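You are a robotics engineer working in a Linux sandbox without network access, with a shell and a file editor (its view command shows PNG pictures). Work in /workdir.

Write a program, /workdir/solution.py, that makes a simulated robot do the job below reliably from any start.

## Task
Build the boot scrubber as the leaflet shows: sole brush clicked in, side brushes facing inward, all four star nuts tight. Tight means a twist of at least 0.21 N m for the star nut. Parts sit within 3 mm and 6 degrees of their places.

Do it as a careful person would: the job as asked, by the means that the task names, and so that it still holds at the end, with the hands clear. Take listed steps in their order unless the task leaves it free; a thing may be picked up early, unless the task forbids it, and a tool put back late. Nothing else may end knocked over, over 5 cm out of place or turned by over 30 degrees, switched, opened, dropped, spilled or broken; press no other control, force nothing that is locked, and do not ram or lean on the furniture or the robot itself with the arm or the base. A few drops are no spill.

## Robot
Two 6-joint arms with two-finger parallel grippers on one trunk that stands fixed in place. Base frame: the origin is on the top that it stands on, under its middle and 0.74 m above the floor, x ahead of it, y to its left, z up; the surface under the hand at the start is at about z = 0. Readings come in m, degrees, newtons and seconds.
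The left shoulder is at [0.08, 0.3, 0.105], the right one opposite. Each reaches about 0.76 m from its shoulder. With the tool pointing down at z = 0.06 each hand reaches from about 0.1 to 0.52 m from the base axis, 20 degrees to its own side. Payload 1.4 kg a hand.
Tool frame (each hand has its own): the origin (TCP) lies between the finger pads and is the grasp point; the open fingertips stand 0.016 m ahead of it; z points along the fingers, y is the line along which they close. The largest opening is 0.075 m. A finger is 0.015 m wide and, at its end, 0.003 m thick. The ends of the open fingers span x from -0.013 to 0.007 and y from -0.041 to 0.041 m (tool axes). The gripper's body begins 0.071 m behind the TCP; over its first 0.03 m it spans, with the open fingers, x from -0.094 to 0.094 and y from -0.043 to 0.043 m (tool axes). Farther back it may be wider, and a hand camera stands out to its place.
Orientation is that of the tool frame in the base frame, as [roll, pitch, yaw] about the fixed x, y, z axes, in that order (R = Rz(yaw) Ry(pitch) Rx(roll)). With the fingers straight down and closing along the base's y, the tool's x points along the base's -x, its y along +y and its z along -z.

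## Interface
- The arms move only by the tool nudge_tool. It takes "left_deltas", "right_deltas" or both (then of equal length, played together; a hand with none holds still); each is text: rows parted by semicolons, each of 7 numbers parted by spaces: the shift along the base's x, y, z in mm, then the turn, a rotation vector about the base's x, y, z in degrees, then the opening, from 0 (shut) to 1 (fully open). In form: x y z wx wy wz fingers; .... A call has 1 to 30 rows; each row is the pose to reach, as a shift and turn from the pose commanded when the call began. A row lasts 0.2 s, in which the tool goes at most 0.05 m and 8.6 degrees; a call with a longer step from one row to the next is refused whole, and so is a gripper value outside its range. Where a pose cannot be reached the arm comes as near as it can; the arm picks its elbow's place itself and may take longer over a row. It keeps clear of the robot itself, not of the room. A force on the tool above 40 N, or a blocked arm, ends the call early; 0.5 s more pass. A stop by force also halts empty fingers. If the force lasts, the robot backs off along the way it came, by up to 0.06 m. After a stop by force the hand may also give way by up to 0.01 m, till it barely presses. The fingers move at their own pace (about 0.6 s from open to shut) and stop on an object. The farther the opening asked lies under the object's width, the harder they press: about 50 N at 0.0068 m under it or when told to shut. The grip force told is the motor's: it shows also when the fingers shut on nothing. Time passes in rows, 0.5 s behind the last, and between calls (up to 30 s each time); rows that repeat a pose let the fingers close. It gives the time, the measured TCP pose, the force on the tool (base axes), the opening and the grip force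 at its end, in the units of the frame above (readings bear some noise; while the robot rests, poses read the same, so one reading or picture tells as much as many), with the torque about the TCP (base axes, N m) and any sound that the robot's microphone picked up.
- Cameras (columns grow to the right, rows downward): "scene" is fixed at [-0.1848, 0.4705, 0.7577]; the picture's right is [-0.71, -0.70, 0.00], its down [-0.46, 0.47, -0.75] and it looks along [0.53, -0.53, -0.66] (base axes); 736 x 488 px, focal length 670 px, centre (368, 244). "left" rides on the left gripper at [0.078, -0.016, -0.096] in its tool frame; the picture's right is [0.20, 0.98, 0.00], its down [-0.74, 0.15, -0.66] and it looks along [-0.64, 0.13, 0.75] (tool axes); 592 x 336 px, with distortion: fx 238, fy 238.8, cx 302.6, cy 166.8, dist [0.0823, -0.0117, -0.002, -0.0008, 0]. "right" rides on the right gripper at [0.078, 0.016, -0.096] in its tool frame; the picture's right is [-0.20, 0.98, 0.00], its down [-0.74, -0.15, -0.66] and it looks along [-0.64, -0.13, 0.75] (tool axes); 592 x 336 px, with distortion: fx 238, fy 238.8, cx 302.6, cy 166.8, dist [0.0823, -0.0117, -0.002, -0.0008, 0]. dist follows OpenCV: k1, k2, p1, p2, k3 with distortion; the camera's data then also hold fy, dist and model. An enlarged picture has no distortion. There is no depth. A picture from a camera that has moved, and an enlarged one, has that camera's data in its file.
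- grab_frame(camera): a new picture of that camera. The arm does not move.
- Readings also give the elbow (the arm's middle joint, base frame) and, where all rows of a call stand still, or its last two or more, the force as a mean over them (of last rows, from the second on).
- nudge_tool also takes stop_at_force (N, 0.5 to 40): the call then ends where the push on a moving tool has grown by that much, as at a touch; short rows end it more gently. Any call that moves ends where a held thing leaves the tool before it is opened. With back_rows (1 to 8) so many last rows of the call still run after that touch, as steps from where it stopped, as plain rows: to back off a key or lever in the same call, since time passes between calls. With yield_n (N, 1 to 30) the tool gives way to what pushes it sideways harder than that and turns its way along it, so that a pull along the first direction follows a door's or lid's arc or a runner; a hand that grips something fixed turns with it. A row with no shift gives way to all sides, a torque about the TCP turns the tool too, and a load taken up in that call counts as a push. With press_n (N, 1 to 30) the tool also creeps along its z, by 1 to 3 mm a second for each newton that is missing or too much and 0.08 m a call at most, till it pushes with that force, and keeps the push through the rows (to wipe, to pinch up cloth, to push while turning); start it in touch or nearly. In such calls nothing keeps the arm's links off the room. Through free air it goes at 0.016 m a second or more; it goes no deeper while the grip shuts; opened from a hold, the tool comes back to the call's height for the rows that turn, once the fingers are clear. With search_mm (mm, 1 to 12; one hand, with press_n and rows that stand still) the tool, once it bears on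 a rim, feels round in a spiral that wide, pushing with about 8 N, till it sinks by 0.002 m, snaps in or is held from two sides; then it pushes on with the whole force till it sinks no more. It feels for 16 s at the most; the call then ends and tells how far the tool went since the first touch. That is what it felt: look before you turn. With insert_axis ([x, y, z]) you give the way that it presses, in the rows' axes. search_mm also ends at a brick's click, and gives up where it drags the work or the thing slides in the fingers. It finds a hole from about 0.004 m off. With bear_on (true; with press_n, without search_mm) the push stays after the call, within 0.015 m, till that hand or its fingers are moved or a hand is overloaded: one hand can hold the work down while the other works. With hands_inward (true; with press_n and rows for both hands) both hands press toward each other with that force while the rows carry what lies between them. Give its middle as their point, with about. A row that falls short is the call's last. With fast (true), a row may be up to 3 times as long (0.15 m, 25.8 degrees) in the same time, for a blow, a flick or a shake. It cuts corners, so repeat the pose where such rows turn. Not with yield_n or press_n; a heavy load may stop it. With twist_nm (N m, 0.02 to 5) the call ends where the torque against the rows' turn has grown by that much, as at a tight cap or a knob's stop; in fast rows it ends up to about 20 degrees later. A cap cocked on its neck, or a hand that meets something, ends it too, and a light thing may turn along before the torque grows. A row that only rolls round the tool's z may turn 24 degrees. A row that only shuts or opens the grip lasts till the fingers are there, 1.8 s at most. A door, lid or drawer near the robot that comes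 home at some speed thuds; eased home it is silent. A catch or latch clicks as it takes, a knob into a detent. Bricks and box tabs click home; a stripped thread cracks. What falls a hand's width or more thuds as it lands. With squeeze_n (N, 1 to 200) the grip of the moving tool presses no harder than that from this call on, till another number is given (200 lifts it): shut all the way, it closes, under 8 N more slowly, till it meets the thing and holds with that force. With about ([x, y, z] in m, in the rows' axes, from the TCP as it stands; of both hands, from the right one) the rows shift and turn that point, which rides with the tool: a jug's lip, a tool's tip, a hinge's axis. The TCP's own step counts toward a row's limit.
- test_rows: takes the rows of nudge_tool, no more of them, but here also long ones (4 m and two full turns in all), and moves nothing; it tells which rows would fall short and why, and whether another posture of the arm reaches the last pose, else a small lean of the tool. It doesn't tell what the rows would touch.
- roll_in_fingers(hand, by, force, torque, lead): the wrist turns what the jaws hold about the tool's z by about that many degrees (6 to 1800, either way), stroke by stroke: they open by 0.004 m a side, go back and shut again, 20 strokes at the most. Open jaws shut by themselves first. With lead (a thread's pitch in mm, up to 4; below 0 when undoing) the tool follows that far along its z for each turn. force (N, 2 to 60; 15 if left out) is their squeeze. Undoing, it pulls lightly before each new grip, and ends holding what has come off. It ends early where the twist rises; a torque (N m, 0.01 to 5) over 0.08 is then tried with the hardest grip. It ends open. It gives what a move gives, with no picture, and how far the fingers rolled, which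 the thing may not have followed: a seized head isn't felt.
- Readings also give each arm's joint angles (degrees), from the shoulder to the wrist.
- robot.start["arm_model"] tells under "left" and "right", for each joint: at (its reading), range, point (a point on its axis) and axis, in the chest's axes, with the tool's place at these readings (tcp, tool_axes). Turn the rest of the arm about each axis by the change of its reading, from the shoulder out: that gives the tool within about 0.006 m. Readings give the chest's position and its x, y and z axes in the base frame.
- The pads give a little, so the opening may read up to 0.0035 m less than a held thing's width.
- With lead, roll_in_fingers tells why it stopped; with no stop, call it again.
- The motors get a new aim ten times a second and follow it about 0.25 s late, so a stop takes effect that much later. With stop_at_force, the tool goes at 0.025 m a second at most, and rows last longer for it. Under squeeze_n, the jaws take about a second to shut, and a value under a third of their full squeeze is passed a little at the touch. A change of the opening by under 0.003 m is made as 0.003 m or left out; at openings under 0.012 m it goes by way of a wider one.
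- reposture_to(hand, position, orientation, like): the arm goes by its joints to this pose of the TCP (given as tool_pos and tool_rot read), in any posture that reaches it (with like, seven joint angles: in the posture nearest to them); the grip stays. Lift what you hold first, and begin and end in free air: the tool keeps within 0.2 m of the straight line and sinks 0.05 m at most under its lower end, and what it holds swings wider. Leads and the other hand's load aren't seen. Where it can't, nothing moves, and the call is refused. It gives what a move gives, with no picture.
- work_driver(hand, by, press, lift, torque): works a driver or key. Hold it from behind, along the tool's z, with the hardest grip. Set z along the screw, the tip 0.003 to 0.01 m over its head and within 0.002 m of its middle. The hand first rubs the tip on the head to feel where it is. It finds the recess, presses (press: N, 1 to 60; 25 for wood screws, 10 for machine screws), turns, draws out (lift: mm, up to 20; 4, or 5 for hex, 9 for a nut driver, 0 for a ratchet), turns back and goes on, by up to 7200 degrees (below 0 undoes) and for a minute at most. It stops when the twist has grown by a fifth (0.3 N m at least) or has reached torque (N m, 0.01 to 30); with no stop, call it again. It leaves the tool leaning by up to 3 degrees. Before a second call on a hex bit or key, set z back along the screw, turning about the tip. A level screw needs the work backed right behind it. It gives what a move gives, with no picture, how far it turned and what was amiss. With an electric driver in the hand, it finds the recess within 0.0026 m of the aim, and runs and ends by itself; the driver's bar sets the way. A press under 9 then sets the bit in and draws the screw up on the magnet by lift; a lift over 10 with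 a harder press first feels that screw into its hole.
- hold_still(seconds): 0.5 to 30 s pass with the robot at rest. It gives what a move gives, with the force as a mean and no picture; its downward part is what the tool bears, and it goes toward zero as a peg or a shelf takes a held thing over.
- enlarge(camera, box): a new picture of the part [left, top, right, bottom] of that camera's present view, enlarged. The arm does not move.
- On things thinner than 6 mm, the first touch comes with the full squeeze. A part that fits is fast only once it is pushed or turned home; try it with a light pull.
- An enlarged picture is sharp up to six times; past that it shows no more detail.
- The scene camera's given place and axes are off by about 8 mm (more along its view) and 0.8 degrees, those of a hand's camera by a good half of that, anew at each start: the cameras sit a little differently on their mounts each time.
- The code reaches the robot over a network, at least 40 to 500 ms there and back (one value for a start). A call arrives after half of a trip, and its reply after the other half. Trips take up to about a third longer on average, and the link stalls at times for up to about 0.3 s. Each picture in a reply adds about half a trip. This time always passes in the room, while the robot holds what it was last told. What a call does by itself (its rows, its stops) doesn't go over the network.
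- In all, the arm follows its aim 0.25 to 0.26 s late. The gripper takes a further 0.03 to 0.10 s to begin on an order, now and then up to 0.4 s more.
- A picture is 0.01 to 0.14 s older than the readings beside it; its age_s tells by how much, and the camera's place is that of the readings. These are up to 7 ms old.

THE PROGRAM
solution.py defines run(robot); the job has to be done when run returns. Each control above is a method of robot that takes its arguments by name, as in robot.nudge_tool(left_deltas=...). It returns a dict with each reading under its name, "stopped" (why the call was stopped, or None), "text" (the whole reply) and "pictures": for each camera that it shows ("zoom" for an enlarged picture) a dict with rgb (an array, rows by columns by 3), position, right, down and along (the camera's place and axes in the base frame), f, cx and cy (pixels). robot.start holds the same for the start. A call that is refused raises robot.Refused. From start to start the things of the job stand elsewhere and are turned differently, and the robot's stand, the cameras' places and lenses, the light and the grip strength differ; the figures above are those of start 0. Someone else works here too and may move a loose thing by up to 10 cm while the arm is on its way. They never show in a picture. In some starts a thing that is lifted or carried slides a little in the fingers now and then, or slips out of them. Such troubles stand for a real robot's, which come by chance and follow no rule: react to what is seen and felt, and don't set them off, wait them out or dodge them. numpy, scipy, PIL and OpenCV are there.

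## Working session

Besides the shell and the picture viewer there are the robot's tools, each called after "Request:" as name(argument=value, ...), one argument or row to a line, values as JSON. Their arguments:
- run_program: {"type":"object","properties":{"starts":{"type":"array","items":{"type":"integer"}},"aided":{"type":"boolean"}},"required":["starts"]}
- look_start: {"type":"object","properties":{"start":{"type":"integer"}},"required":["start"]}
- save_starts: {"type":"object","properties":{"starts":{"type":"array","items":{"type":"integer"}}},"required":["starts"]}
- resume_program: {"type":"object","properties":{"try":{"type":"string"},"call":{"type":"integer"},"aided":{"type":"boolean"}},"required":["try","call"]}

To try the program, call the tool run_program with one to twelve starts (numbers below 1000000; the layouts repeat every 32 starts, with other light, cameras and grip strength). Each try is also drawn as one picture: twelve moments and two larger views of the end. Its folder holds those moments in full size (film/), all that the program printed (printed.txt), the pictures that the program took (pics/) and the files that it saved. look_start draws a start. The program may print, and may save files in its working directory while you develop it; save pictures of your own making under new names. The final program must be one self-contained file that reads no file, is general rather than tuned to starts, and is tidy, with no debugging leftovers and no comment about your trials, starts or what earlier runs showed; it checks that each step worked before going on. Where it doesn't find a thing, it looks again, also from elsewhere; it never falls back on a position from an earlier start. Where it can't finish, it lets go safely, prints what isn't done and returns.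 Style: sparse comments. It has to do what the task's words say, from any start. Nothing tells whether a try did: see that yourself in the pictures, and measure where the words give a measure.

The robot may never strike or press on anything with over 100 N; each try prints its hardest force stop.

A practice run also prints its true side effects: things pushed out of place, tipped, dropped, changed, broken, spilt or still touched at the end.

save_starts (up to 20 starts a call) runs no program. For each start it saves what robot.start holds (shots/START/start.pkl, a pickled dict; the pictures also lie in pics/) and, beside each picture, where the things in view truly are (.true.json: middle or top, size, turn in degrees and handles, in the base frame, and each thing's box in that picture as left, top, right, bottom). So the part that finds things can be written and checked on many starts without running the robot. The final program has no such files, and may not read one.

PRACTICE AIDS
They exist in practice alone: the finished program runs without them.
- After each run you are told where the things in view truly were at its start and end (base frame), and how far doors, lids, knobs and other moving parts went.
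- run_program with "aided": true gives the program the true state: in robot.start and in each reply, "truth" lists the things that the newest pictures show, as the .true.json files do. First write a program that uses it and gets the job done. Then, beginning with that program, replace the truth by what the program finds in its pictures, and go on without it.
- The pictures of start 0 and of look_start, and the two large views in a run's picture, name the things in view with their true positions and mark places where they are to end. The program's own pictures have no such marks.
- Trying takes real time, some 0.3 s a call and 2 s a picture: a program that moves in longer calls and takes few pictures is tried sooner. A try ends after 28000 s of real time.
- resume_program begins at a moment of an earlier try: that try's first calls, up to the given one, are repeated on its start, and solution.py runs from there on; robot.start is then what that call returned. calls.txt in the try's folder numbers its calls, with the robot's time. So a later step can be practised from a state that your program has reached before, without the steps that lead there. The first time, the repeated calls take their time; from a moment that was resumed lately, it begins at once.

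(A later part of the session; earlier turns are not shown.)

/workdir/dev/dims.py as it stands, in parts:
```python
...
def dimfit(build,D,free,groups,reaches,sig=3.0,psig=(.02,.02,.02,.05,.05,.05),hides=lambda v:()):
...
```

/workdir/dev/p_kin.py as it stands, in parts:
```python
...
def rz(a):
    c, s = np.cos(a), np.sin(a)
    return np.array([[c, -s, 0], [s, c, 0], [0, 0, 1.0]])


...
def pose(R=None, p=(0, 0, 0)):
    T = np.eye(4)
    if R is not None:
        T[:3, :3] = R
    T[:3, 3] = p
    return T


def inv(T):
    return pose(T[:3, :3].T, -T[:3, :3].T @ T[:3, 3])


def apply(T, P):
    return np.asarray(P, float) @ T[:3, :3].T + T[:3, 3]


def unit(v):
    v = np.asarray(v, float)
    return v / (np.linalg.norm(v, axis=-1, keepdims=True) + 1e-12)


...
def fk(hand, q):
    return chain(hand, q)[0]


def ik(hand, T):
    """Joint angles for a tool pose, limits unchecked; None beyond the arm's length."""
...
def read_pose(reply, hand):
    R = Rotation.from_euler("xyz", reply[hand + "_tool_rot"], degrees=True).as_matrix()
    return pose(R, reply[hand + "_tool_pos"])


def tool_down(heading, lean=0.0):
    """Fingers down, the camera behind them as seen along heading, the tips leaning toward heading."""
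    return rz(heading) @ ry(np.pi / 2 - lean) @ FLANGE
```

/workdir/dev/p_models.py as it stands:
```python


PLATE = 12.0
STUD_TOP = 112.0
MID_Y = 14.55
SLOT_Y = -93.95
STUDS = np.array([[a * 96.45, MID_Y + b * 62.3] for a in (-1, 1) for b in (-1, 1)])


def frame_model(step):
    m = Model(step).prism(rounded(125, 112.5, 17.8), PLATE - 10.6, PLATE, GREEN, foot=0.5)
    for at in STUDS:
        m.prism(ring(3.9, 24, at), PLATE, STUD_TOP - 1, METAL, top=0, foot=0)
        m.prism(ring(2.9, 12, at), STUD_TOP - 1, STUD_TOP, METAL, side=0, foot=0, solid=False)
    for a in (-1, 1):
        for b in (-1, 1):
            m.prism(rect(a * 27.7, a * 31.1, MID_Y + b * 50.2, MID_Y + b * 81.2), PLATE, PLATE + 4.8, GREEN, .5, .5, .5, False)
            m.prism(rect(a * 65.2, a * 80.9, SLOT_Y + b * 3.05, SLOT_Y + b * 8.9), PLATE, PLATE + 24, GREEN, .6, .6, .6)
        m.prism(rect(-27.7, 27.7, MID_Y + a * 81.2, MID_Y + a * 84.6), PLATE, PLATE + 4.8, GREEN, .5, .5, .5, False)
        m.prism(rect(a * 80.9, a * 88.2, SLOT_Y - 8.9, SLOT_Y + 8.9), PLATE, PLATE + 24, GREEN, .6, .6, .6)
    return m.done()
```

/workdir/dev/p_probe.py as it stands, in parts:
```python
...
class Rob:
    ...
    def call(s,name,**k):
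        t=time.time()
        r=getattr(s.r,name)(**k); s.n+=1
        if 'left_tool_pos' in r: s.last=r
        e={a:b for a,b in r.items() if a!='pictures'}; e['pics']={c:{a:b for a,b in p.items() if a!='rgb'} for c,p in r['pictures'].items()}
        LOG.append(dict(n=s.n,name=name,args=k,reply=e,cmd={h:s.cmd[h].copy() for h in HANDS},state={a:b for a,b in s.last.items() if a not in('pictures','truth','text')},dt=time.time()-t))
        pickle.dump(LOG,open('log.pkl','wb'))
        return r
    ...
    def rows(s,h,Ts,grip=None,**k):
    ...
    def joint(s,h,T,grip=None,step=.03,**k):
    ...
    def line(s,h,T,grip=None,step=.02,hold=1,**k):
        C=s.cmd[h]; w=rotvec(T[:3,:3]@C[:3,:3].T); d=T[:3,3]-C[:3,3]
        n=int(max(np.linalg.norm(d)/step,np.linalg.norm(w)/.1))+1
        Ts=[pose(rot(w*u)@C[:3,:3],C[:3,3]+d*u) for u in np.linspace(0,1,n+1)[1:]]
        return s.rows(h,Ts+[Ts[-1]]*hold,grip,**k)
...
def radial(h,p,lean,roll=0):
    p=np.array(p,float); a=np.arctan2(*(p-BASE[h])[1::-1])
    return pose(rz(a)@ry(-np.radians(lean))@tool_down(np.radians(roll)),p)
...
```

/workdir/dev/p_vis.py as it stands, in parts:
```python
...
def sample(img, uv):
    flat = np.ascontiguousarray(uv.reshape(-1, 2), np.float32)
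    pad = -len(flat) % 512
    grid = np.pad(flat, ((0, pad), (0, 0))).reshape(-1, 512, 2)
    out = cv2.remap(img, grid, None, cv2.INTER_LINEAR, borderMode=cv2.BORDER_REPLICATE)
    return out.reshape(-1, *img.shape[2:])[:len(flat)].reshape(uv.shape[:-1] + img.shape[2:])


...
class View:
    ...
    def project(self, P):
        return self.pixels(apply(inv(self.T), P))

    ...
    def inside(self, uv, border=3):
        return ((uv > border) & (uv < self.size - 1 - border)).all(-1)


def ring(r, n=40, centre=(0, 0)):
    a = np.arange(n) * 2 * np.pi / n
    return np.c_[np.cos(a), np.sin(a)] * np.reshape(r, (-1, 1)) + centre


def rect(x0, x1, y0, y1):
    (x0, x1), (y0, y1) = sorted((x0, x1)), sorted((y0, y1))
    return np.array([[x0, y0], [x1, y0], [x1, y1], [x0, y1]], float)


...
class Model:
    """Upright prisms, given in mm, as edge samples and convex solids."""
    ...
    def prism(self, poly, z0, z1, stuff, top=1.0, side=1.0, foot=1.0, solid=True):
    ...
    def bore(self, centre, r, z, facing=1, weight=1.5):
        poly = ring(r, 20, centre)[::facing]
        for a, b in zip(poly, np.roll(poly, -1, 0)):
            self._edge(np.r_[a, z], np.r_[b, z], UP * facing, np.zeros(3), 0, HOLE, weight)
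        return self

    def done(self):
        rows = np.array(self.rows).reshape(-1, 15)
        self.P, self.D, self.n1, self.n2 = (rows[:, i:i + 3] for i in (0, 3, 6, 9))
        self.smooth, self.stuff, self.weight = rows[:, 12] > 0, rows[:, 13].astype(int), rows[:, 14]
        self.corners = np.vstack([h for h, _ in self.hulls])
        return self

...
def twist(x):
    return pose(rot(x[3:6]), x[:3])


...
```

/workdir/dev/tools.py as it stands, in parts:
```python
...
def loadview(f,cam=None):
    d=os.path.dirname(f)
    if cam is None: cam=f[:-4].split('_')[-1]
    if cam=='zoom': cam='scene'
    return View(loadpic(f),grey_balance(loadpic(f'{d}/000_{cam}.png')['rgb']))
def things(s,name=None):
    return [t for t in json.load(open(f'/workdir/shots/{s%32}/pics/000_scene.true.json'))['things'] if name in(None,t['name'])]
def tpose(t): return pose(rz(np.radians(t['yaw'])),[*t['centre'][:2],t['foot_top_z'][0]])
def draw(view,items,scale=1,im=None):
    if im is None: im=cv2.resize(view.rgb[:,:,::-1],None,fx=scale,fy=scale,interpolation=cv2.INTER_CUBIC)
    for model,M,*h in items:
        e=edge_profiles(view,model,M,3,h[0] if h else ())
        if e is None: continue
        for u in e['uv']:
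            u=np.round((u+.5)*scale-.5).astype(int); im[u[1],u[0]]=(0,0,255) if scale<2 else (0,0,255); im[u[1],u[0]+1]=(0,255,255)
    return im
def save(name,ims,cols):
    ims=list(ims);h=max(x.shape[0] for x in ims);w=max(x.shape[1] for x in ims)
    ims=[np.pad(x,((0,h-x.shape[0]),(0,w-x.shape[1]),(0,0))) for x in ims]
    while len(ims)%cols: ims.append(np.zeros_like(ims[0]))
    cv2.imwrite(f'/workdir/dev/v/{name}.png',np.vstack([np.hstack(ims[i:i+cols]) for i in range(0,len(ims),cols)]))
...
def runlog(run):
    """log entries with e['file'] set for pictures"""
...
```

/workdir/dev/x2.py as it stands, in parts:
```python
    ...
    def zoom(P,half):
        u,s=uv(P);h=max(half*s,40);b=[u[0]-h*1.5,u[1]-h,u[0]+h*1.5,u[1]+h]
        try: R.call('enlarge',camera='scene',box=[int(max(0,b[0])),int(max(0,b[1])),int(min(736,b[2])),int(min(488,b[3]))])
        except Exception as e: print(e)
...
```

```bash
cd /workdir; cat runs/009_start3/printed.txt; head -24 runs/009_start10/printed.txt
```

```text
start 2.2 [-0.26  0.2  -0.15  0.57  0.74  0.29] [-2.   0.3 -0.8] [1.3, -0.1, 0.3]
hold 3.7 [-0.26  0.2  -0.15  0.57  0.74  0.29] [-2.   0.3 -0.8] [2.2, 0.1, 0.8]
hold 7.3 [-0.25  0.17 -0.1   0.55  0.77  0.2 ] [-2.1  0.3 -0.9] [0.8, -0.1, 1.1]
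hold 15.9 [-0.14  0.2  -0.1   0.59  0.61  0.29] [-2.3  0.4 -1. ] [1.1, 0.1, 1.8]
0.5 16.6 [0.43 0.2  0.28 0.64 0.66 0.32] [-4.8  2.6 -3. ] [0.1, 0.9, 0.0]
1 17.4 [0.8  0.45 0.49 0.78 0.82 0.53] [-6.7  4.4 -5.3] [0.6, -0.8, 0.5]
1.5 18.1 [1.24 1.37 0.7  1.2  0.91 1.02] [ -9.3   6.3 -10.8] [0.3, 0.3, 0.9]
2 18.9 [1.88 1.42 1.5  1.35 1.33 1.76] [-14.6   9.2 -15.1] [-0.2, 0.9, 0.9]
2.3 19.6 [2.15 1.77 2.14 1.66 1.47 2.13] [-18.6   9.5 -19.9] [1.2, 0.5, 0.1]
2.6 20.4 [2.41 2.06 2.09 1.96 1.89 2.36] [-20.5  11.5 -21.1] [-0.2, -1.2, 0.1]
2.3 21.2 [2.44 2.08 2.07 2.07 1.86 2.38] [-20.8  11.4 -21.1] [-0.4, -0.5, -0.7]
2 21.9 [2.19 1.9  2.24 1.98 1.92 2.24] [-20.7  10.2 -21.1] [-1.8, -0.5, -0.4]
1.5 22.7 [1.73 1.88 2.14 1.92 1.76 1.8 ] [-18.9   7.8 -20.5] [0.8, 0.9, -1.0]
1 23.4 [1.23 1.73 1.48 1.82 1.52 1.37] [-14.9   5.9 -16.6] [-0.9, 0.1, -0.3]
0.5 24.2 [0.79 1.22 0.94 1.06 1.2  0.79] [ -9.1   4.7 -11.3] [-0.2, -0.2, -1.2]
0 25.0 [0.26 0.9  0.43 0.75 0.65 0.36] [-4.7  1.7 -7. ] [-1.3, -0.6, -1.4]
-0.5 25.9 [-0.27 -0.04  0.26  0.14  0.02 -0.11] [-0.9 -1.9 -1.2] [-1.7, -0.2, -1.8]
-1 26.7 [-0.85 -0.13 -0.65 -0.21 -0.3  -0.82] [ 4.9 -4.2  4.3] [-0.4, -0.1, -1.0]
-1.5 27.4 [-1.25 -0.74 -0.86 -0.91 -0.93 -1.06] [ 8.9 -6.9  9.1] [0.1, 0.2, -0.4]
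0 28.2 [-0.36 -0.66 -0.05 -0.73 -0.44 -0.59] [ 3.6 -2.3  4.1] [0.6, -0.9, 1.2]
Traceback (most recent call last):
  File "solution.py", line 176, in run
    R.rows(h,[fk(h,q0+sgn*np.radians(3))]*2)
    ~~~~~~^^^^^^^^^^^^^^^^^^^^^^^^^^^^^^^^^^
  File "solution.py", line 140, in rows
    r=s.call('nudge_tool',**{h+'_deltas':txt},**k)
  File "solution.py", line 127, in call
    r=getattr(s.r,name)(**k); s.n+=1
Refused: row 1 steps farther than a row can; nothing moved
start 2.2 [-0.34  0.66 -0.24  0.29  0.7   0.29] [ 0.   0.6 -2.3] [1.9, 0.4, 0.8]
hold 3.8 [-0.31  0.65 -0.2   0.27  0.7   0.32] [-0.1  0.7 -2.4] [0.8, 0.5, 0.5]
hold 7.4 [-0.3   0.62 -0.16  0.25  0.69  0.33] [-0.2  0.7 -2.5] [1.4, 0.9, 0.4]
hold 16.0 [-0.29  0.55 -0.02  0.19  0.72  0.25] [-0.5  0.7 -2.8] [0.7, -0.4, 0.3]
0.5 16.8 [0.24 0.62 0.22 0.2  0.65 0.44] [-2.2  2.8 -4.3] [0.6, -0.6, 0.4]
1 17.7 [0.48 0.62 0.48 0.53 0.79 0.71] [-5.   3.5 -5.9] [1.3, -0.6, 1.6]
1.5 18.5 [1.35 1.07 0.77 1.32 0.93 1.03] [-10.5   6.4  -9.9] [0.4, -0.7, 0.8]
2 19.3 [1.94 1.39 1.46 1.83 1.33 1.69] [-16.4   8.6 -15. ] [-0.4, -0.9, -0.3]
2.3 20.1 [2.17 1.76 1.79 2.2  1.76 2.05] [-19.8   9.9 -18.4] [0.1, -0.9, -0.8]
2.6 20.9 [2.5  2.18 1.96 2.53 2.03 2.41] [-22.5  11.5 -21.2] [0.6, -0.1, 0.3]
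2.3 21.8 [2.26 2.12 2.06 2.39 2.09 2.28] [-21.9  10.6 -21.4] [1.8, 0.8, 1.5]
2 22.6 [2.18 2.26 1.93 2.45 1.94 2.4 ] [-21.3  10.1 -21.4] [-1.2, 0.2, 0.1]
1.5 23.4 [1.83 2.1  1.99 1.79 1.81 2.1 ] [-18.1   9.1 -20.7] [1.7, 1.4, 0.0]
1 24.2 [1.29 1.76 1.69 1.45 1.44 1.43] [-14.2   6.3 -17.6] [0.4, -0.1, 0.2]
0.5 25.0 [0.92 0.85 1.08 0.79 0.92 0.85] [ -8.8   4.7 -10.1] [1.1, 1.3, 1.7]
0 25.8 [0.37 0.36 1.1  0.25 0.38 0.59] [-5.5  1.3 -7.5] [0.1, 0.0, 0.1]
-0.5 26.6 [-0.02  0.23  0.25  0.1   0.    0.01] [-0.9 -0.5 -2.4] [-0.6, 0.2, -0.7]
-1 27.5 [-0.77 -0.48 -0.15 -0.55 -0.35 -0.53] [ 4.  -4.   3.6] [-1.6, 0.4, -1.7]
-1.5 28.3 [-1.35 -0.92 -0.55 -1.07 -0.71 -1.04] [ 8.3 -7.   8.4] [-1.4, 0.9, -1.8]
0 29.2 [-0.54 -0.81 -0.16 -0.53 -0.29 -0.65] [ 3.2 -3.   5.2] [-0.9, -1.1, -0.3]
Traceback (most recent call last):
```

```bash
cd /workdir
cat >> dev/p_probe.py <<'E'
_out=open('out.txt','w')
def print(*a,_p=print,**k): _p(*a,file=_out,flush=True)
E
cat > dev/x4.py <<'E'
def run(robot):
    R=Rob(robot);h='right';rng=np.random.default_rng(0)
    T=radial(h,[.33,-.2,.17],20,20);R.joint(h,T);q0=ik(h,T)
    def rep(tag): print(tag,np.degrees(ik(h,R.T(h))-q0).round(2),((R.T(h)[:3,3]-T[:3,3])*1000).round(1))
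    pat=np.radians([.6,1,-1,1,1,.7])
    def away():
        R.rows(h,[fk(h,q0+np.radians(1.5)*rng.choice([-1,1],6))]*2)
    for name,amps,rep_n in (('d1',np.linspace(1.6,.4,12),1),('d2',np.linspace(1.3,.3,8),2),('d3',np.linspace(2,.5,24),1)):
        for k in range(4):
            away()
            R.rows(h,[fk(h,q0+pat*a*(-1)**i) for i,a in enumerate(amps) for _ in range(rep_n)]+[T]);rep(name)
    for name,zs in (('app',[12,12,9,6,3,0]),('fast',[15,15,0]),('slow',[10,10,9,8,7,6,5,4,3,2,1,0])):
        for k in range(4):
            away()
            R.rows(h,[pose(T[:3,:3],T[:3,3]+[0,0,dz/1000]) for dz in zs]);rep(name)
    for dz in list(range(-2,-21,-2)):
        R.rows(h,[pose(T[:3,:3],T[:3,3]+[0,0,dz/1000])]);rep('z%d'%dz)
E
cat dev/p_kin.py dev/p_probe.py dev/x4.py > solution.py
```

```text
(no output)
```

Request:
run_program(
  starts=[3],
  aided=true,
)

```text
start 3: the program ran to its end; ended at 107 s after 59 calls; force stops 0; side effects: none; picture: runs/010_start3/film.png
truly, at the start (base frame, m): scrubber frame middle [0.243, 0.03, 0.058], turned -169.0 degrees; side brush middle [0.215, 0.371, 0.022], turned 137.0 degrees; side brush middle [0.332, -0.29, 0.022], turned -34.0 degrees; scraper bar middle [0.476, 0.201, 0.031], turned -103.0 degrees; spacer sleeve middle [0.447, -0.039, 0.019], turned 97.0 degrees; spacer sleeve middle [0.435, -0.097, 0.019], turned -145.0 degrees; spacer sleeve middle [0.375, -0.159, 0.019], turned 113.0 degrees; spacer sleeve middle [0.426, -0.168, 0.019], turned 121.0 degrees; sole brush middle [0.374, 0.337, 0.023], turned -4.0 degrees; star nut middle [0.552, 0.09, 0.009], turned -41.0 degrees; star nut middle [0.597, -0.151, 0.009], turned -101.0 degrees; star nut middle [0.426, 0.04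, 0.009], turned 36.0 degrees; star nut middle [0.094, -0.173, 0.009], turned 29.0 degrees; slotted stand middle [0.476, 0.201, 0.013], turned -103.0 degrees; long peg board middle [0.5, -0.14, 0.01], turned -90.0 degrees; leaflet middle [0.697, 0.102, 0.133], turned -89.0 degrees
truly, at the end (base frame, m): scrubber frame middle [0.243, 0.03, 0.058], turned -169.0 degrees; side brush middle [0.215, 0.371, 0.022], turned 137.0 degrees; side brush middle [0.332, -0.29, 0.022], turned -34.0 degrees; scraper bar middle [0.476, 0.201, 0.031], turned -103.0 degrees; spacer sleeve middle [0.447, -0.039, 0.019], turned 97.0 degrees; spacer sleeve middle [0.435, -0.097, 0.019], turned -145.0 degrees; spacer sleeve middle [0.375, -0.159, 0.019], turned 113.0 degrees; spacer sleeve middle [0.426, -0.168, 0.019], turned 121.0 degrees; sole brush middle [0.374, 0.337, 0.023], turned -4.0 degrees; star nut middle [0.552, 0.09, 0.009], turned -41.0 degrees; star nut middle [0.597, -0.151, 0.009], turned -101.0 degrees; star nut middle [0.426, 0.04, 0.009], turned 36.0 degrees; star nut middle [0.094, -0.173, 0.009], turned 29.0 degrees; slotted stand middle [0.476, 0.201, 0.013], turned -103.0 degrees; long peg board middle [0.5, -0.14, 0.01], turned -90.0 degrees; leaflet middle [0.697, 0.102, 0.133], turned -89.0 degrees
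```

```bash
cd /workdir; cat runs/010_start3/out.txt
```

```text
d1 [ 0.29 -0.01  0.09  0.1  -0.3   0.05] [-0.9  0.3 -0.4]
d1 [ 0.11  0.06  0.02 -0.07 -0.11 -0.  ] [ 0.2  0.3 -0.3]
d1 [ 0.33  0.08  0.06  0.17 -0.24  0.08] [-1.1  0.6 -0.7]
d1 [-0.   -0.03  0.08 -0.1   0.05 -0.1 ] [ 0.1  0.1 -0.2]
d2 [ 0.03  0.06  0.02 -0.01  0.04  0.11] [-0.1  0.3 -0.4]
d2 [ 0.17  0.18  0.07 -0.24 -0.1  -0.04] [ 0.7  0.9 -1. ]
d2 [ 0.08  0.21  0.02  0.06 -0.19 -0.06] [ 0.  -0.2 -1.1]
d2 [ 0.12 -0.02  0.25 -0.1   0.02 -0.19] [-0.6  0.3 -1.1]
d3 [ 0.21  0.    0.08 -0.19 -0.18  0.01] [ 0.3  0.7 -0.2]
d3 [ 0.14 -0.2  -0.01  0.12 -0.03 -0.15] [-0.8  0.2  0.9]
d3 [ 0.1   0.05  0.07  0.09 -0.24  0.16] [-0.5 -0.3 -0.6]
d3 [-0.06  0.11  0.04 -0.1  -0.03  0.03] [ 0.5 -0.2 -0.6]
app [ 0.17  0.06 -0.84  0.95 -0.8   0.3 ] [-0.5 -1.6  3.5]
app [ 0.09 -0.27 -0.23  0.61 -0.32 -0.42] [-1.5 -1.5  2.1]
app [ 0.29  0.44 -0.44  0.66  0.35 -0.16] [-1.5  1.9 -0.4]
app [-0.28  0.58 -0.71  0.95  0.47 -0.04] [-0.8 -0.4  0.1]
fast [-0.36 -0.25 -0.25  0.34 -0.45  0.23] [ 0.2 -3.1  2.3]
fast [-0.31 -0.23 -0.32  0.72 -0.48 -0.33] [-0.8 -3.8  2.3]
fast [ 0.26 -0.33  0.13  0.23  0.38 -0.22] [-2.4  1.4  0.6]
fast [ 0.47  0.51 -0.32  0.54  0.23 -0.19] [-1.5  2.5 -1.2]
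slow [ 0.29  0.06 -0.46  0.68  0.22 -0.32] [-1.7  1.3  1.5]
slow [ 0.03  0.42 -0.43  0.76  0.56  0.06] [-1.8  1.2 -0.5]
slow [ 0.25 -0.1  -0.38  0.75 -0.53 -0.29] [-1.5 -1.2  2. ]
slow [ 0.02 -0.27 -0.42  0.75  0.42 -0.07] [-2.3  0.4  2.7]
z-2 [ 0.01 -0.26  0.11  0.3   0.4  -0.09] [-2.2  0.3  0.3]
z-4 [ 0.01 -0.22  0.61 -0.23  0.4  -0.09] [-1.7  0.5 -2. ]
z-6 [ 0.12 -0.19  1.05 -0.61  0.33 -0.  ] [-1.8  0.9 -4.1]
z-8 [ 0.05 -0.24  1.77 -1.27  0.35 -0.06] [-1.5  0.7 -7. ]
z-10 [ 0.06 -0.22  2.21 -1.64  0.29  0.03] [-1.5  0.6 -9.1]
z-12 [-0.06 -0.24  2.77 -2.15  0.42 -0.08] [ -1.3   0.4 -11.5]
z-14 [-0.05 -0.25  3.36 -2.64  0.39 -0.08] [ -1.4   0.3 -14.1]
z-16 [-0.02 -0.25  3.8  -3.07  0.38 -0.05] [ -1.3   0.5 -16. ]
z-18 [ 0.12 -0.28  4.27 -3.42  0.34 -0.03] [ -1.8   0.9 -18. ]
z-20 [ 0.01 -0.3   4.78 -4.    0.37 -0.03] [ -1.2   0.7 -20.1]
```

```bash
cd /workdir
cat > dev/t7.py <<'E'
exec(open('/workdir/dev/tools.py').read());exec(open('/workdir/dev/dims.py').read())
fm=frame_model(4)
S={}
for run,s,n in (('007_start21',21,5),('007_start13',13,5),('007_start18',18,5),('006_start0',0,4),('007_start16',16,0)):
    V=[loadview(f) for f in sorted(glob.glob(f'/workdir/runs/{run}/pics/*zoom.png'))[:9 if s==0 else 99]]
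    F=tpose(things(s,'scrubber frame')[0])
    if n:
        x,cov,sup=fit(lambda x:[(v,fm,inv(v.T)@F@twist(x),()) for v in V[:n]],[.02,.02,.02,.02,.02,.03],[.025,.02,.012,.008,.005,.003,.002,.001,.001])
        x[5]=0
        for v in V: v.T=F@inv(twist(x))@inv(F)@v.T
    S[s]=V
def sole(D):
    g=type('g',(),D);return Model(3).prism(rect(-g.hx,g.hx,-g.hy,g.hy),0,g.h,WOOD).prism(rect(-g.bx,g.bx,-g.by,g.by),g.h,g.top,DARK,.2,.2,.2,-2).done()
def side(D):
    g=type('g',(),D);return Model(3).prism(rect(-26,g.w,-g.hy,g.hy),0,g.h,WOOD).prism(rect(g.w,g.b,-g.by,g.by),g.z0,g.z1,WOOD,.2,.2,.2,-1).bore((g.cx,g.cy),g.r,g.h).bore((g.cx,-g.cy),g.r,g.h).done()
def bar(D):
    g=type('g',(),D);m=Model(3).prism(rect(-g.hx,g.hx,-g.hy,g.hy),0,g.h,WOOD).prism(rect(-g.L,g.L,-g.t,g.t),g.h,g.top,METAL)
    for a in(-1,1):
        for b in(-1,1): m.prism(rect(a*g.x0,a*g.x1,b*g.y0,b*g.y1),g.h,g.z,WOOD)
    return m.done()
def sleeve(D):
    g=type('g',(),D);return Model(1.5).prism(ring(g.R),0,g.h,METAL).bore((0,0),g.r,g.h).done()
def nut(D):
    g=type('g',(),D);a=np.arange(56)*2*np.pi/56
    return Model(1.5).prism(ring(g.R+g.A*np.cos(7*a)+g.A2*np.cos(14*a),56),g.z,g.h,DARK,solid=2.5).prism(ring(g.hub,24),0,g.z,DARK,top=0).bore((0,0),g.r,g.h).done()
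def board(D):
    g=type('g',(),D);m=Model(5).prism(rect(-g.hx,g.hx,-g.hy,g.hy),0,g.h,WOOD)
    for k in range(8): m.prism(ring(g.r,12,((k-3.5)*g.p,0)),g.h,g.top,WOOD)
    return m.done()
ims=[]
for name,build,D,fixed in (('sole brush',sole,dict(hx=27,hy=80,h=18,bx=23,by=60,top=45),['hy']),('side brush',side,dict(w=-4,hy=88,h=44,b=26,by=80,z0=3,z1=41,cx=-15,cy=62.3,r=4.7),['hy']),
   ('slotted stand',bar,dict(hx=65,hy=30,h=9,L=80,t=2.5,top=54,x0=38,x1=58,y0=3.3,y1=15,z=25),['L']),('spacer sleeve',sleeve,dict(R=9,h=38,r=4.5),[]),('star nut',nut,dict(R=13.2,A=1.8,A2=0,z=7,h=18,hub=8,r=4),[]),
   ('long peg board',board,dict(hx=210,hy=27.5,h=9,r=3,p=50,top=20),['hx'])):
    m=build(D);G=[]
    for s,V in S.items():
        for t in things(s,name):
            if t['tilt']>3: continue
            P=tpose(t);Vs=[v for v in V if v.inside(v.project(np.array(t['centre'])),40) and v.f[0]>1500]
            if not Vs: continue
            best=max((fit(lambda x:[(v,m,inv(v.T)@P@twist(x),()) for v in Vs],[.005,.005,.002,.002,.002,.1],r,[0,0,0,0,0,a]) for r in ([.012,.008,.005,.003,.002,.001],[.005,.003,.002,.001,.001]) for a in ((0,.22,.44,.66) if name=='star nut' else (0,))),key=lambda r:r[2])
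            if best[2]>.3: G.append((Vs,P@twist(best[0]),best[2]))
    print(name,len(G),[round(g[2],2) for g in G])
    D,poses=dimfit(build,D,[k for k in D if k not in fixed],[g[:2] for g in G],[.004,.003,.002,.0015,.001,.001,.001],psig=(.002,.002,.0005,.002,.002,.03))
    m=build(D)
    for k in np.argsort([-g[2] for g in G])[:2]:
        v=max(G[k][0],key=lambda v:v.inside(v.project(apply(poses[k],m.corners))).mean()*v.f[0]);u=v.project(apply(poses[k],m.corners));lo=np.maximum(u.min(0)-15,0).astype(int);hi=(u.max(0)+15).astype(int)
        sc=min(3,400/max((np.minimum(hi,v.size)-lo)));im=draw(v,[(m,inv(v.T)@poses[k])],sc);ims.append(im[int(lo[1]*sc):int(hi[1]*sc),int(lo[0]*sc):int(hi[0]*sc)])
save('a',ims,4)
E
time python3 dev/t7.py
```

```text
sole brush 3 [0.77, 0.84, 0.68]
hx=26.98(0.10), h=17.45(0.18), bx=23.00(3.00), by=60.00(3.00), top=45.00(3.00)
side brush 6 [0.47, 0.57, 0.5, 0.51, 0.54, 0.5]
w=-1.93(0.06), h=43.67(0.17), b=26.00(3.00), by=80.00(3.00), z0=3.00(3.00), z1=41.00(3.00), cx=-13.97(0.06), cy=62.07(0.05), r=4.78(0.03)
slotted stand 4 [0.7, 0.66, 0.72, 0.47]
hx=65.20(0.09), hy=30.04(0.05), h=7.87(0.14), t=2.36(0.04), top=52.56(0.13), x0=40.29(0.14), x1=60.19(0.12), y0=3.63(0.19), y1=15.90(0.10), z=23.96(0.19)
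spacer sleeve 9 [0.69, 0.75, 0.84, 0.76, 0.74, 0.72, 0.76, 0.74, 0.71]
R=8.99(0.03), h=37.39(0.15), r=4.39(0.04)
star nut 8 [0.63, 0.57, 0.52, 0.54, 0.59, 0.56, 0.64, 0.52]
R=13.67(0.07), A=1.76(0.07), A2=0.27(0.09), z=5.18(0.48), h=16.69(0.45), hub=9.18(0.39), r=4.12(0.06)
long peg board 3 [0.55, 0.55, 0.57]
hy=27.48(0.05), h=7.70(0.14), r=3.45(0.12), p=50.08(0.10), top=18.18(0.31)
real	0m10.784s
user	0m12.943s
sys	0m0.604s
```

View /workdir/dev/v/a.png

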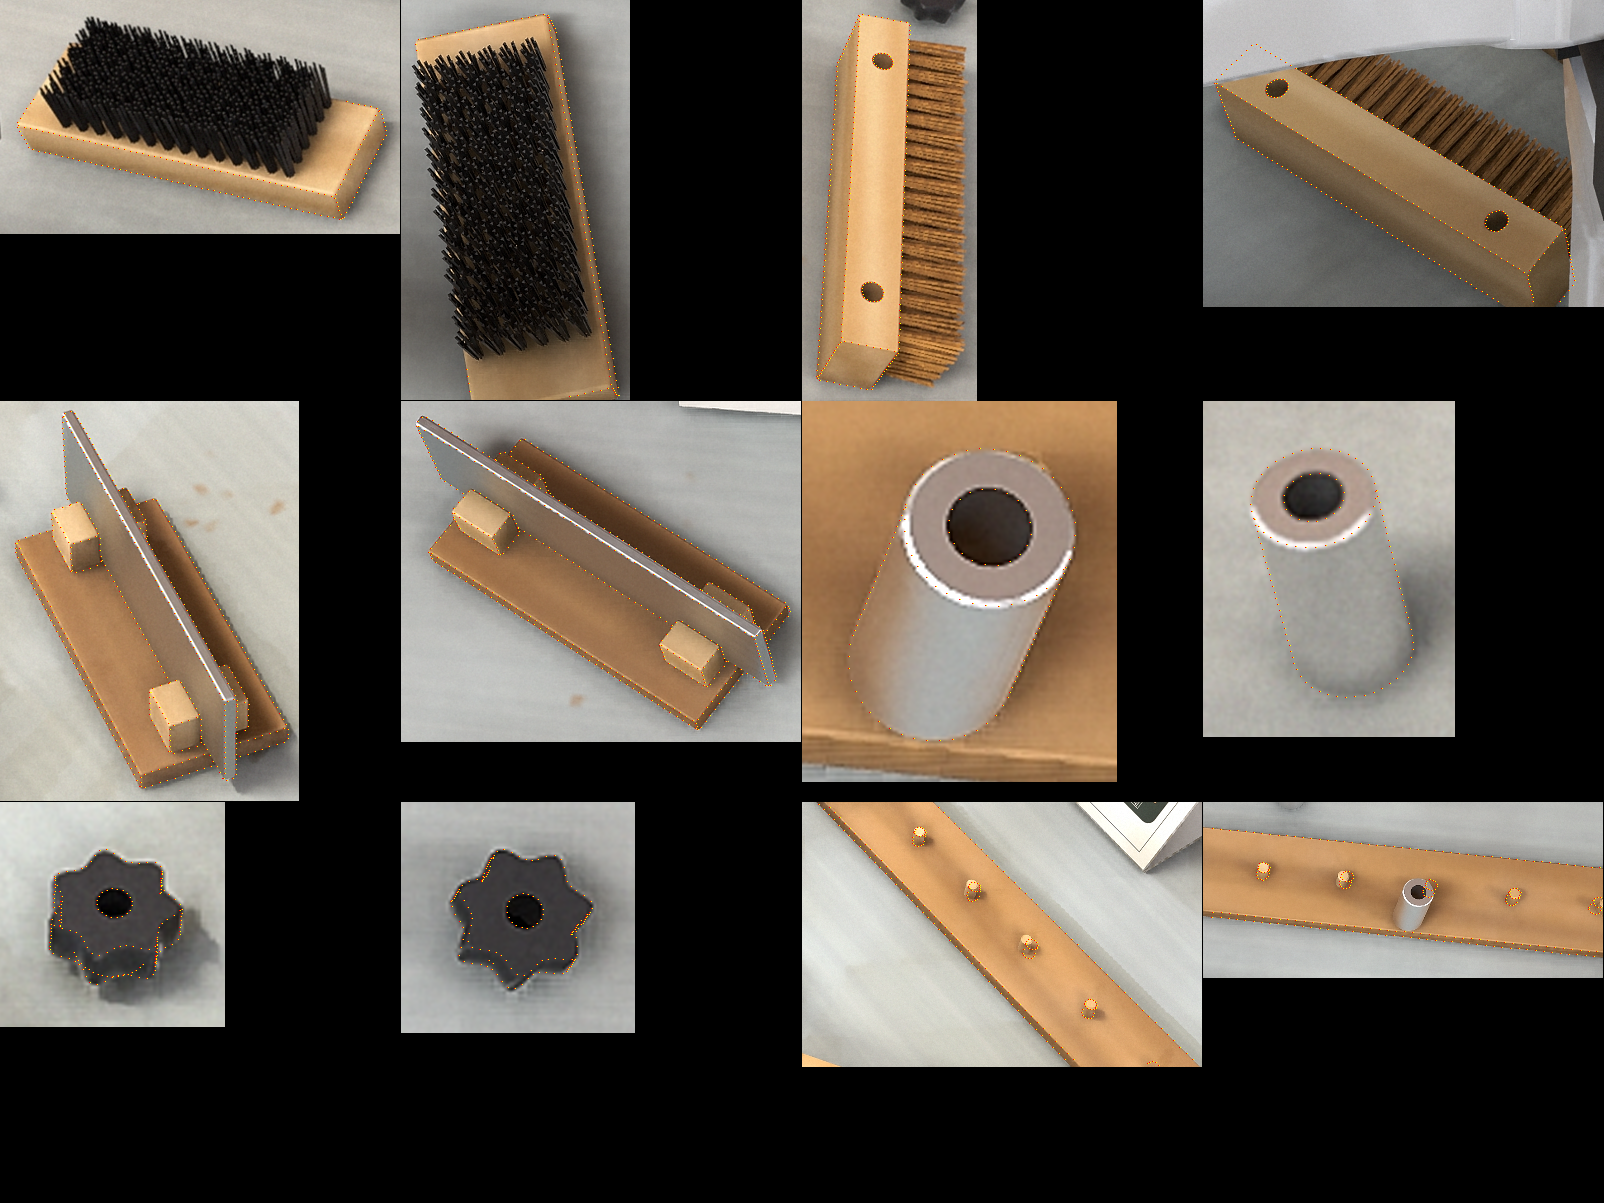

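```bash
cd /workdir
cat > dev/x5.py <<'E'
def run(robot):
    R=Rob(robot);h='right'
    c=robot.start['pictures']['scene'];Rc=np.array([c['right'],c['down'],c['along']])
    def zoom(P,half):
        q=Rc@(np.array(P)-c['position']);u=np.array([c['cx'],c['cy']])+c['f']*q[:2]/q[2];hh=half*c['f']/q[2]
        R.call('enlarge',camera='scene',box=[int(max(0,u[0]-hh*1.5)),int(max(0,u[1]-hh)),int(min(736,u[0]+hh*1.5)),int(min(488,u[1]+hh))])
    R.joint('left',pose(rz(1.0)@tool_down(0,.4),[.2,.5,.2]))
    for roll,g in ((0,1),(90,1),(90,0),(0,0)):
        T=pose(tool_down(0,np.pi/2)@rz(np.radians(roll)),[.5,-.2,.3])
        R.joint(h,T,grip=g);R.line(h,T,hold=3);zoom(apply(T,[-.02,0,-.11]),.16)
        if roll==0: R.call('grab_frame',camera=h)
    R.joint('left',pose(rz(1.0)@tool_down(0,.4),[.2,.5,.2]),grip=.4);R.call('grab_frame',camera='left')
E
cat dev/p_kin.py dev/p_probe.py dev/x5.py > solution.py
```

```text
(no output)
```

Request:
run_program(
  starts=[2],
  aided=true,
)

```text
start 2: the program ran to its end; ended at 25 s after 17 calls; force stops 0; side effects: none; picture: runs/011_start2/film.png
truly, at the start (base frame, m): scrubber frame middle [0.218, 0.091, 0.058], turned 4.0 degrees; side brush middle [0.273, 0.45, 0.022], turned 124.0 degrees; side brush middle [0.198, -0.17, 0.022], turned -168.0 degrees; scraper bar middle [0.466, 0.326, 0.031], turned -92.0 degrees; spacer sleeve middle [0.357, -0.097, 0.019], turned -156.0 degrees; spacer sleeve middle [0.427, 0.177, 0.019], turned -84.0 degrees; spacer sleeve middle [0.38, -0.014, 0.019], turned -60.0 degrees; spacer sleeve middle [0.521, -0.22, 0.028], turned -109.0 degrees; sole brush middle [0.252, 0.313, 0.023], turned -79.0 degrees; star nut middle [0.478, 0.0, 0.018], turned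 -38.0 degrees; star nut middle [0.463, -0.295, 0.009], turned 3.0 degrees; star nut middle [0.558, 0.023, 0.009], turned 36.0 degrees; star nut middle [0.408, -0.259, 0.009], turned 2.0 degrees; slotted stand middle [0.466, 0.326, 0.013], turned -92.0 degrees; long peg board middle [0.5, -0.04, 0.01], turned -90.0 degrees; leaflet middle [0.701, 0.198, 0.133], turned -90.0 degrees
truly, at the end (base frame, m): scrubber frame middle [0.218, 0.091, 0.058], turned 4.0 degrees; side brush middle [0.273, 0.45, 0.022], turned 124.0 degrees; side brush middle [0.198, -0.17, 0.022], turned -168.0 degrees; scraper bar middle [0.466, 0.326, 0.031], turned -92.0 degrees; spacer sleeve middle [0.357, -0.097, 0.019], turned -156.0 degrees; spacer sleeve middle [0.427, 0.177, 0.019], turned -84.0 degrees; spacer sleeve middle [0.38, -0.014, 0.019], turned -60.0 degrees; spacer sleeve middle [0.521, -0.22, 0.028], turned -109.0 degrees; sole brush middle [0.252, 0.313, 0.023], turned -79.0 degrees; star nut middle [0.478, 0.0, 0.018], turned -38.0 degrees; star nut middle [0.558, 0.023, 0.009], turned 36.0 degrees; star nut middle [0.408, -0.259, 0.009], turned 2.0 degrees; long peg board middle [0.5, -0.04, 0.01], turned -90.0 degrees; slotted stand middle [0.466, 0.326, 0.013], turned -92.0 degrees
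```

```bash
cd /workdir; cat > dev/t8.py <<'E'
exec(open('/workdir/dev/tools.py').read())
L=runlog('011_start2');ims=[]
for e in L:
    if e['name']!='enlarge': continue
    v=loadview(e['file']);T=read_pose(e['state'],'right')
    # resample onto the tool plane that faces the camera
    d=T[:3,:3].T@unit(v.T[:3,3]-T[:3,3]);ax=1 if abs(d[0])>abs(d[1]) else 0
    a,z=np.meshgrid(np.arange(-130,130,.6),np.arange(40,-270,-.6));P=np.zeros(a.shape+(3,));P[...,ax]=a/1000;P[...,2]=z/1000
    if ax==1: P[...,0]=-.03
    im=np.clip(255*(sample(v.rgb[:,:,::-1].copy(),v.project(apply(T,P)))/255.)**.6,0,255).astype(np.uint8).copy()
    for k in range(-120,130,20): u=int((k+130)/.6);cv2.line(im,(u,0),(u,8),(0,0,255));cv2.putText(im,str(k),(u-10,20),0,.3,(0,0,255))
    for k in range(20,-270,-20): u=int((40-k)/.6);cv2.putText(im,str(k),(0,u+3),0,.3,(0,0,255));[cv2.circle(im,(int((j+130)/.6),u),1,(0,0,255)) for j in range(-100,130,20)]
    print('xy'[ax],d);ims.append(im)
save('a',ims,4)
E
python3 dev/t8.py
```

```text
y [-0.876  0.219 -0.431]
x [ 0.201  0.879 -0.433]
x [ 0.209  0.879 -0.428]
y [-0.882  0.231 -0.411]
```

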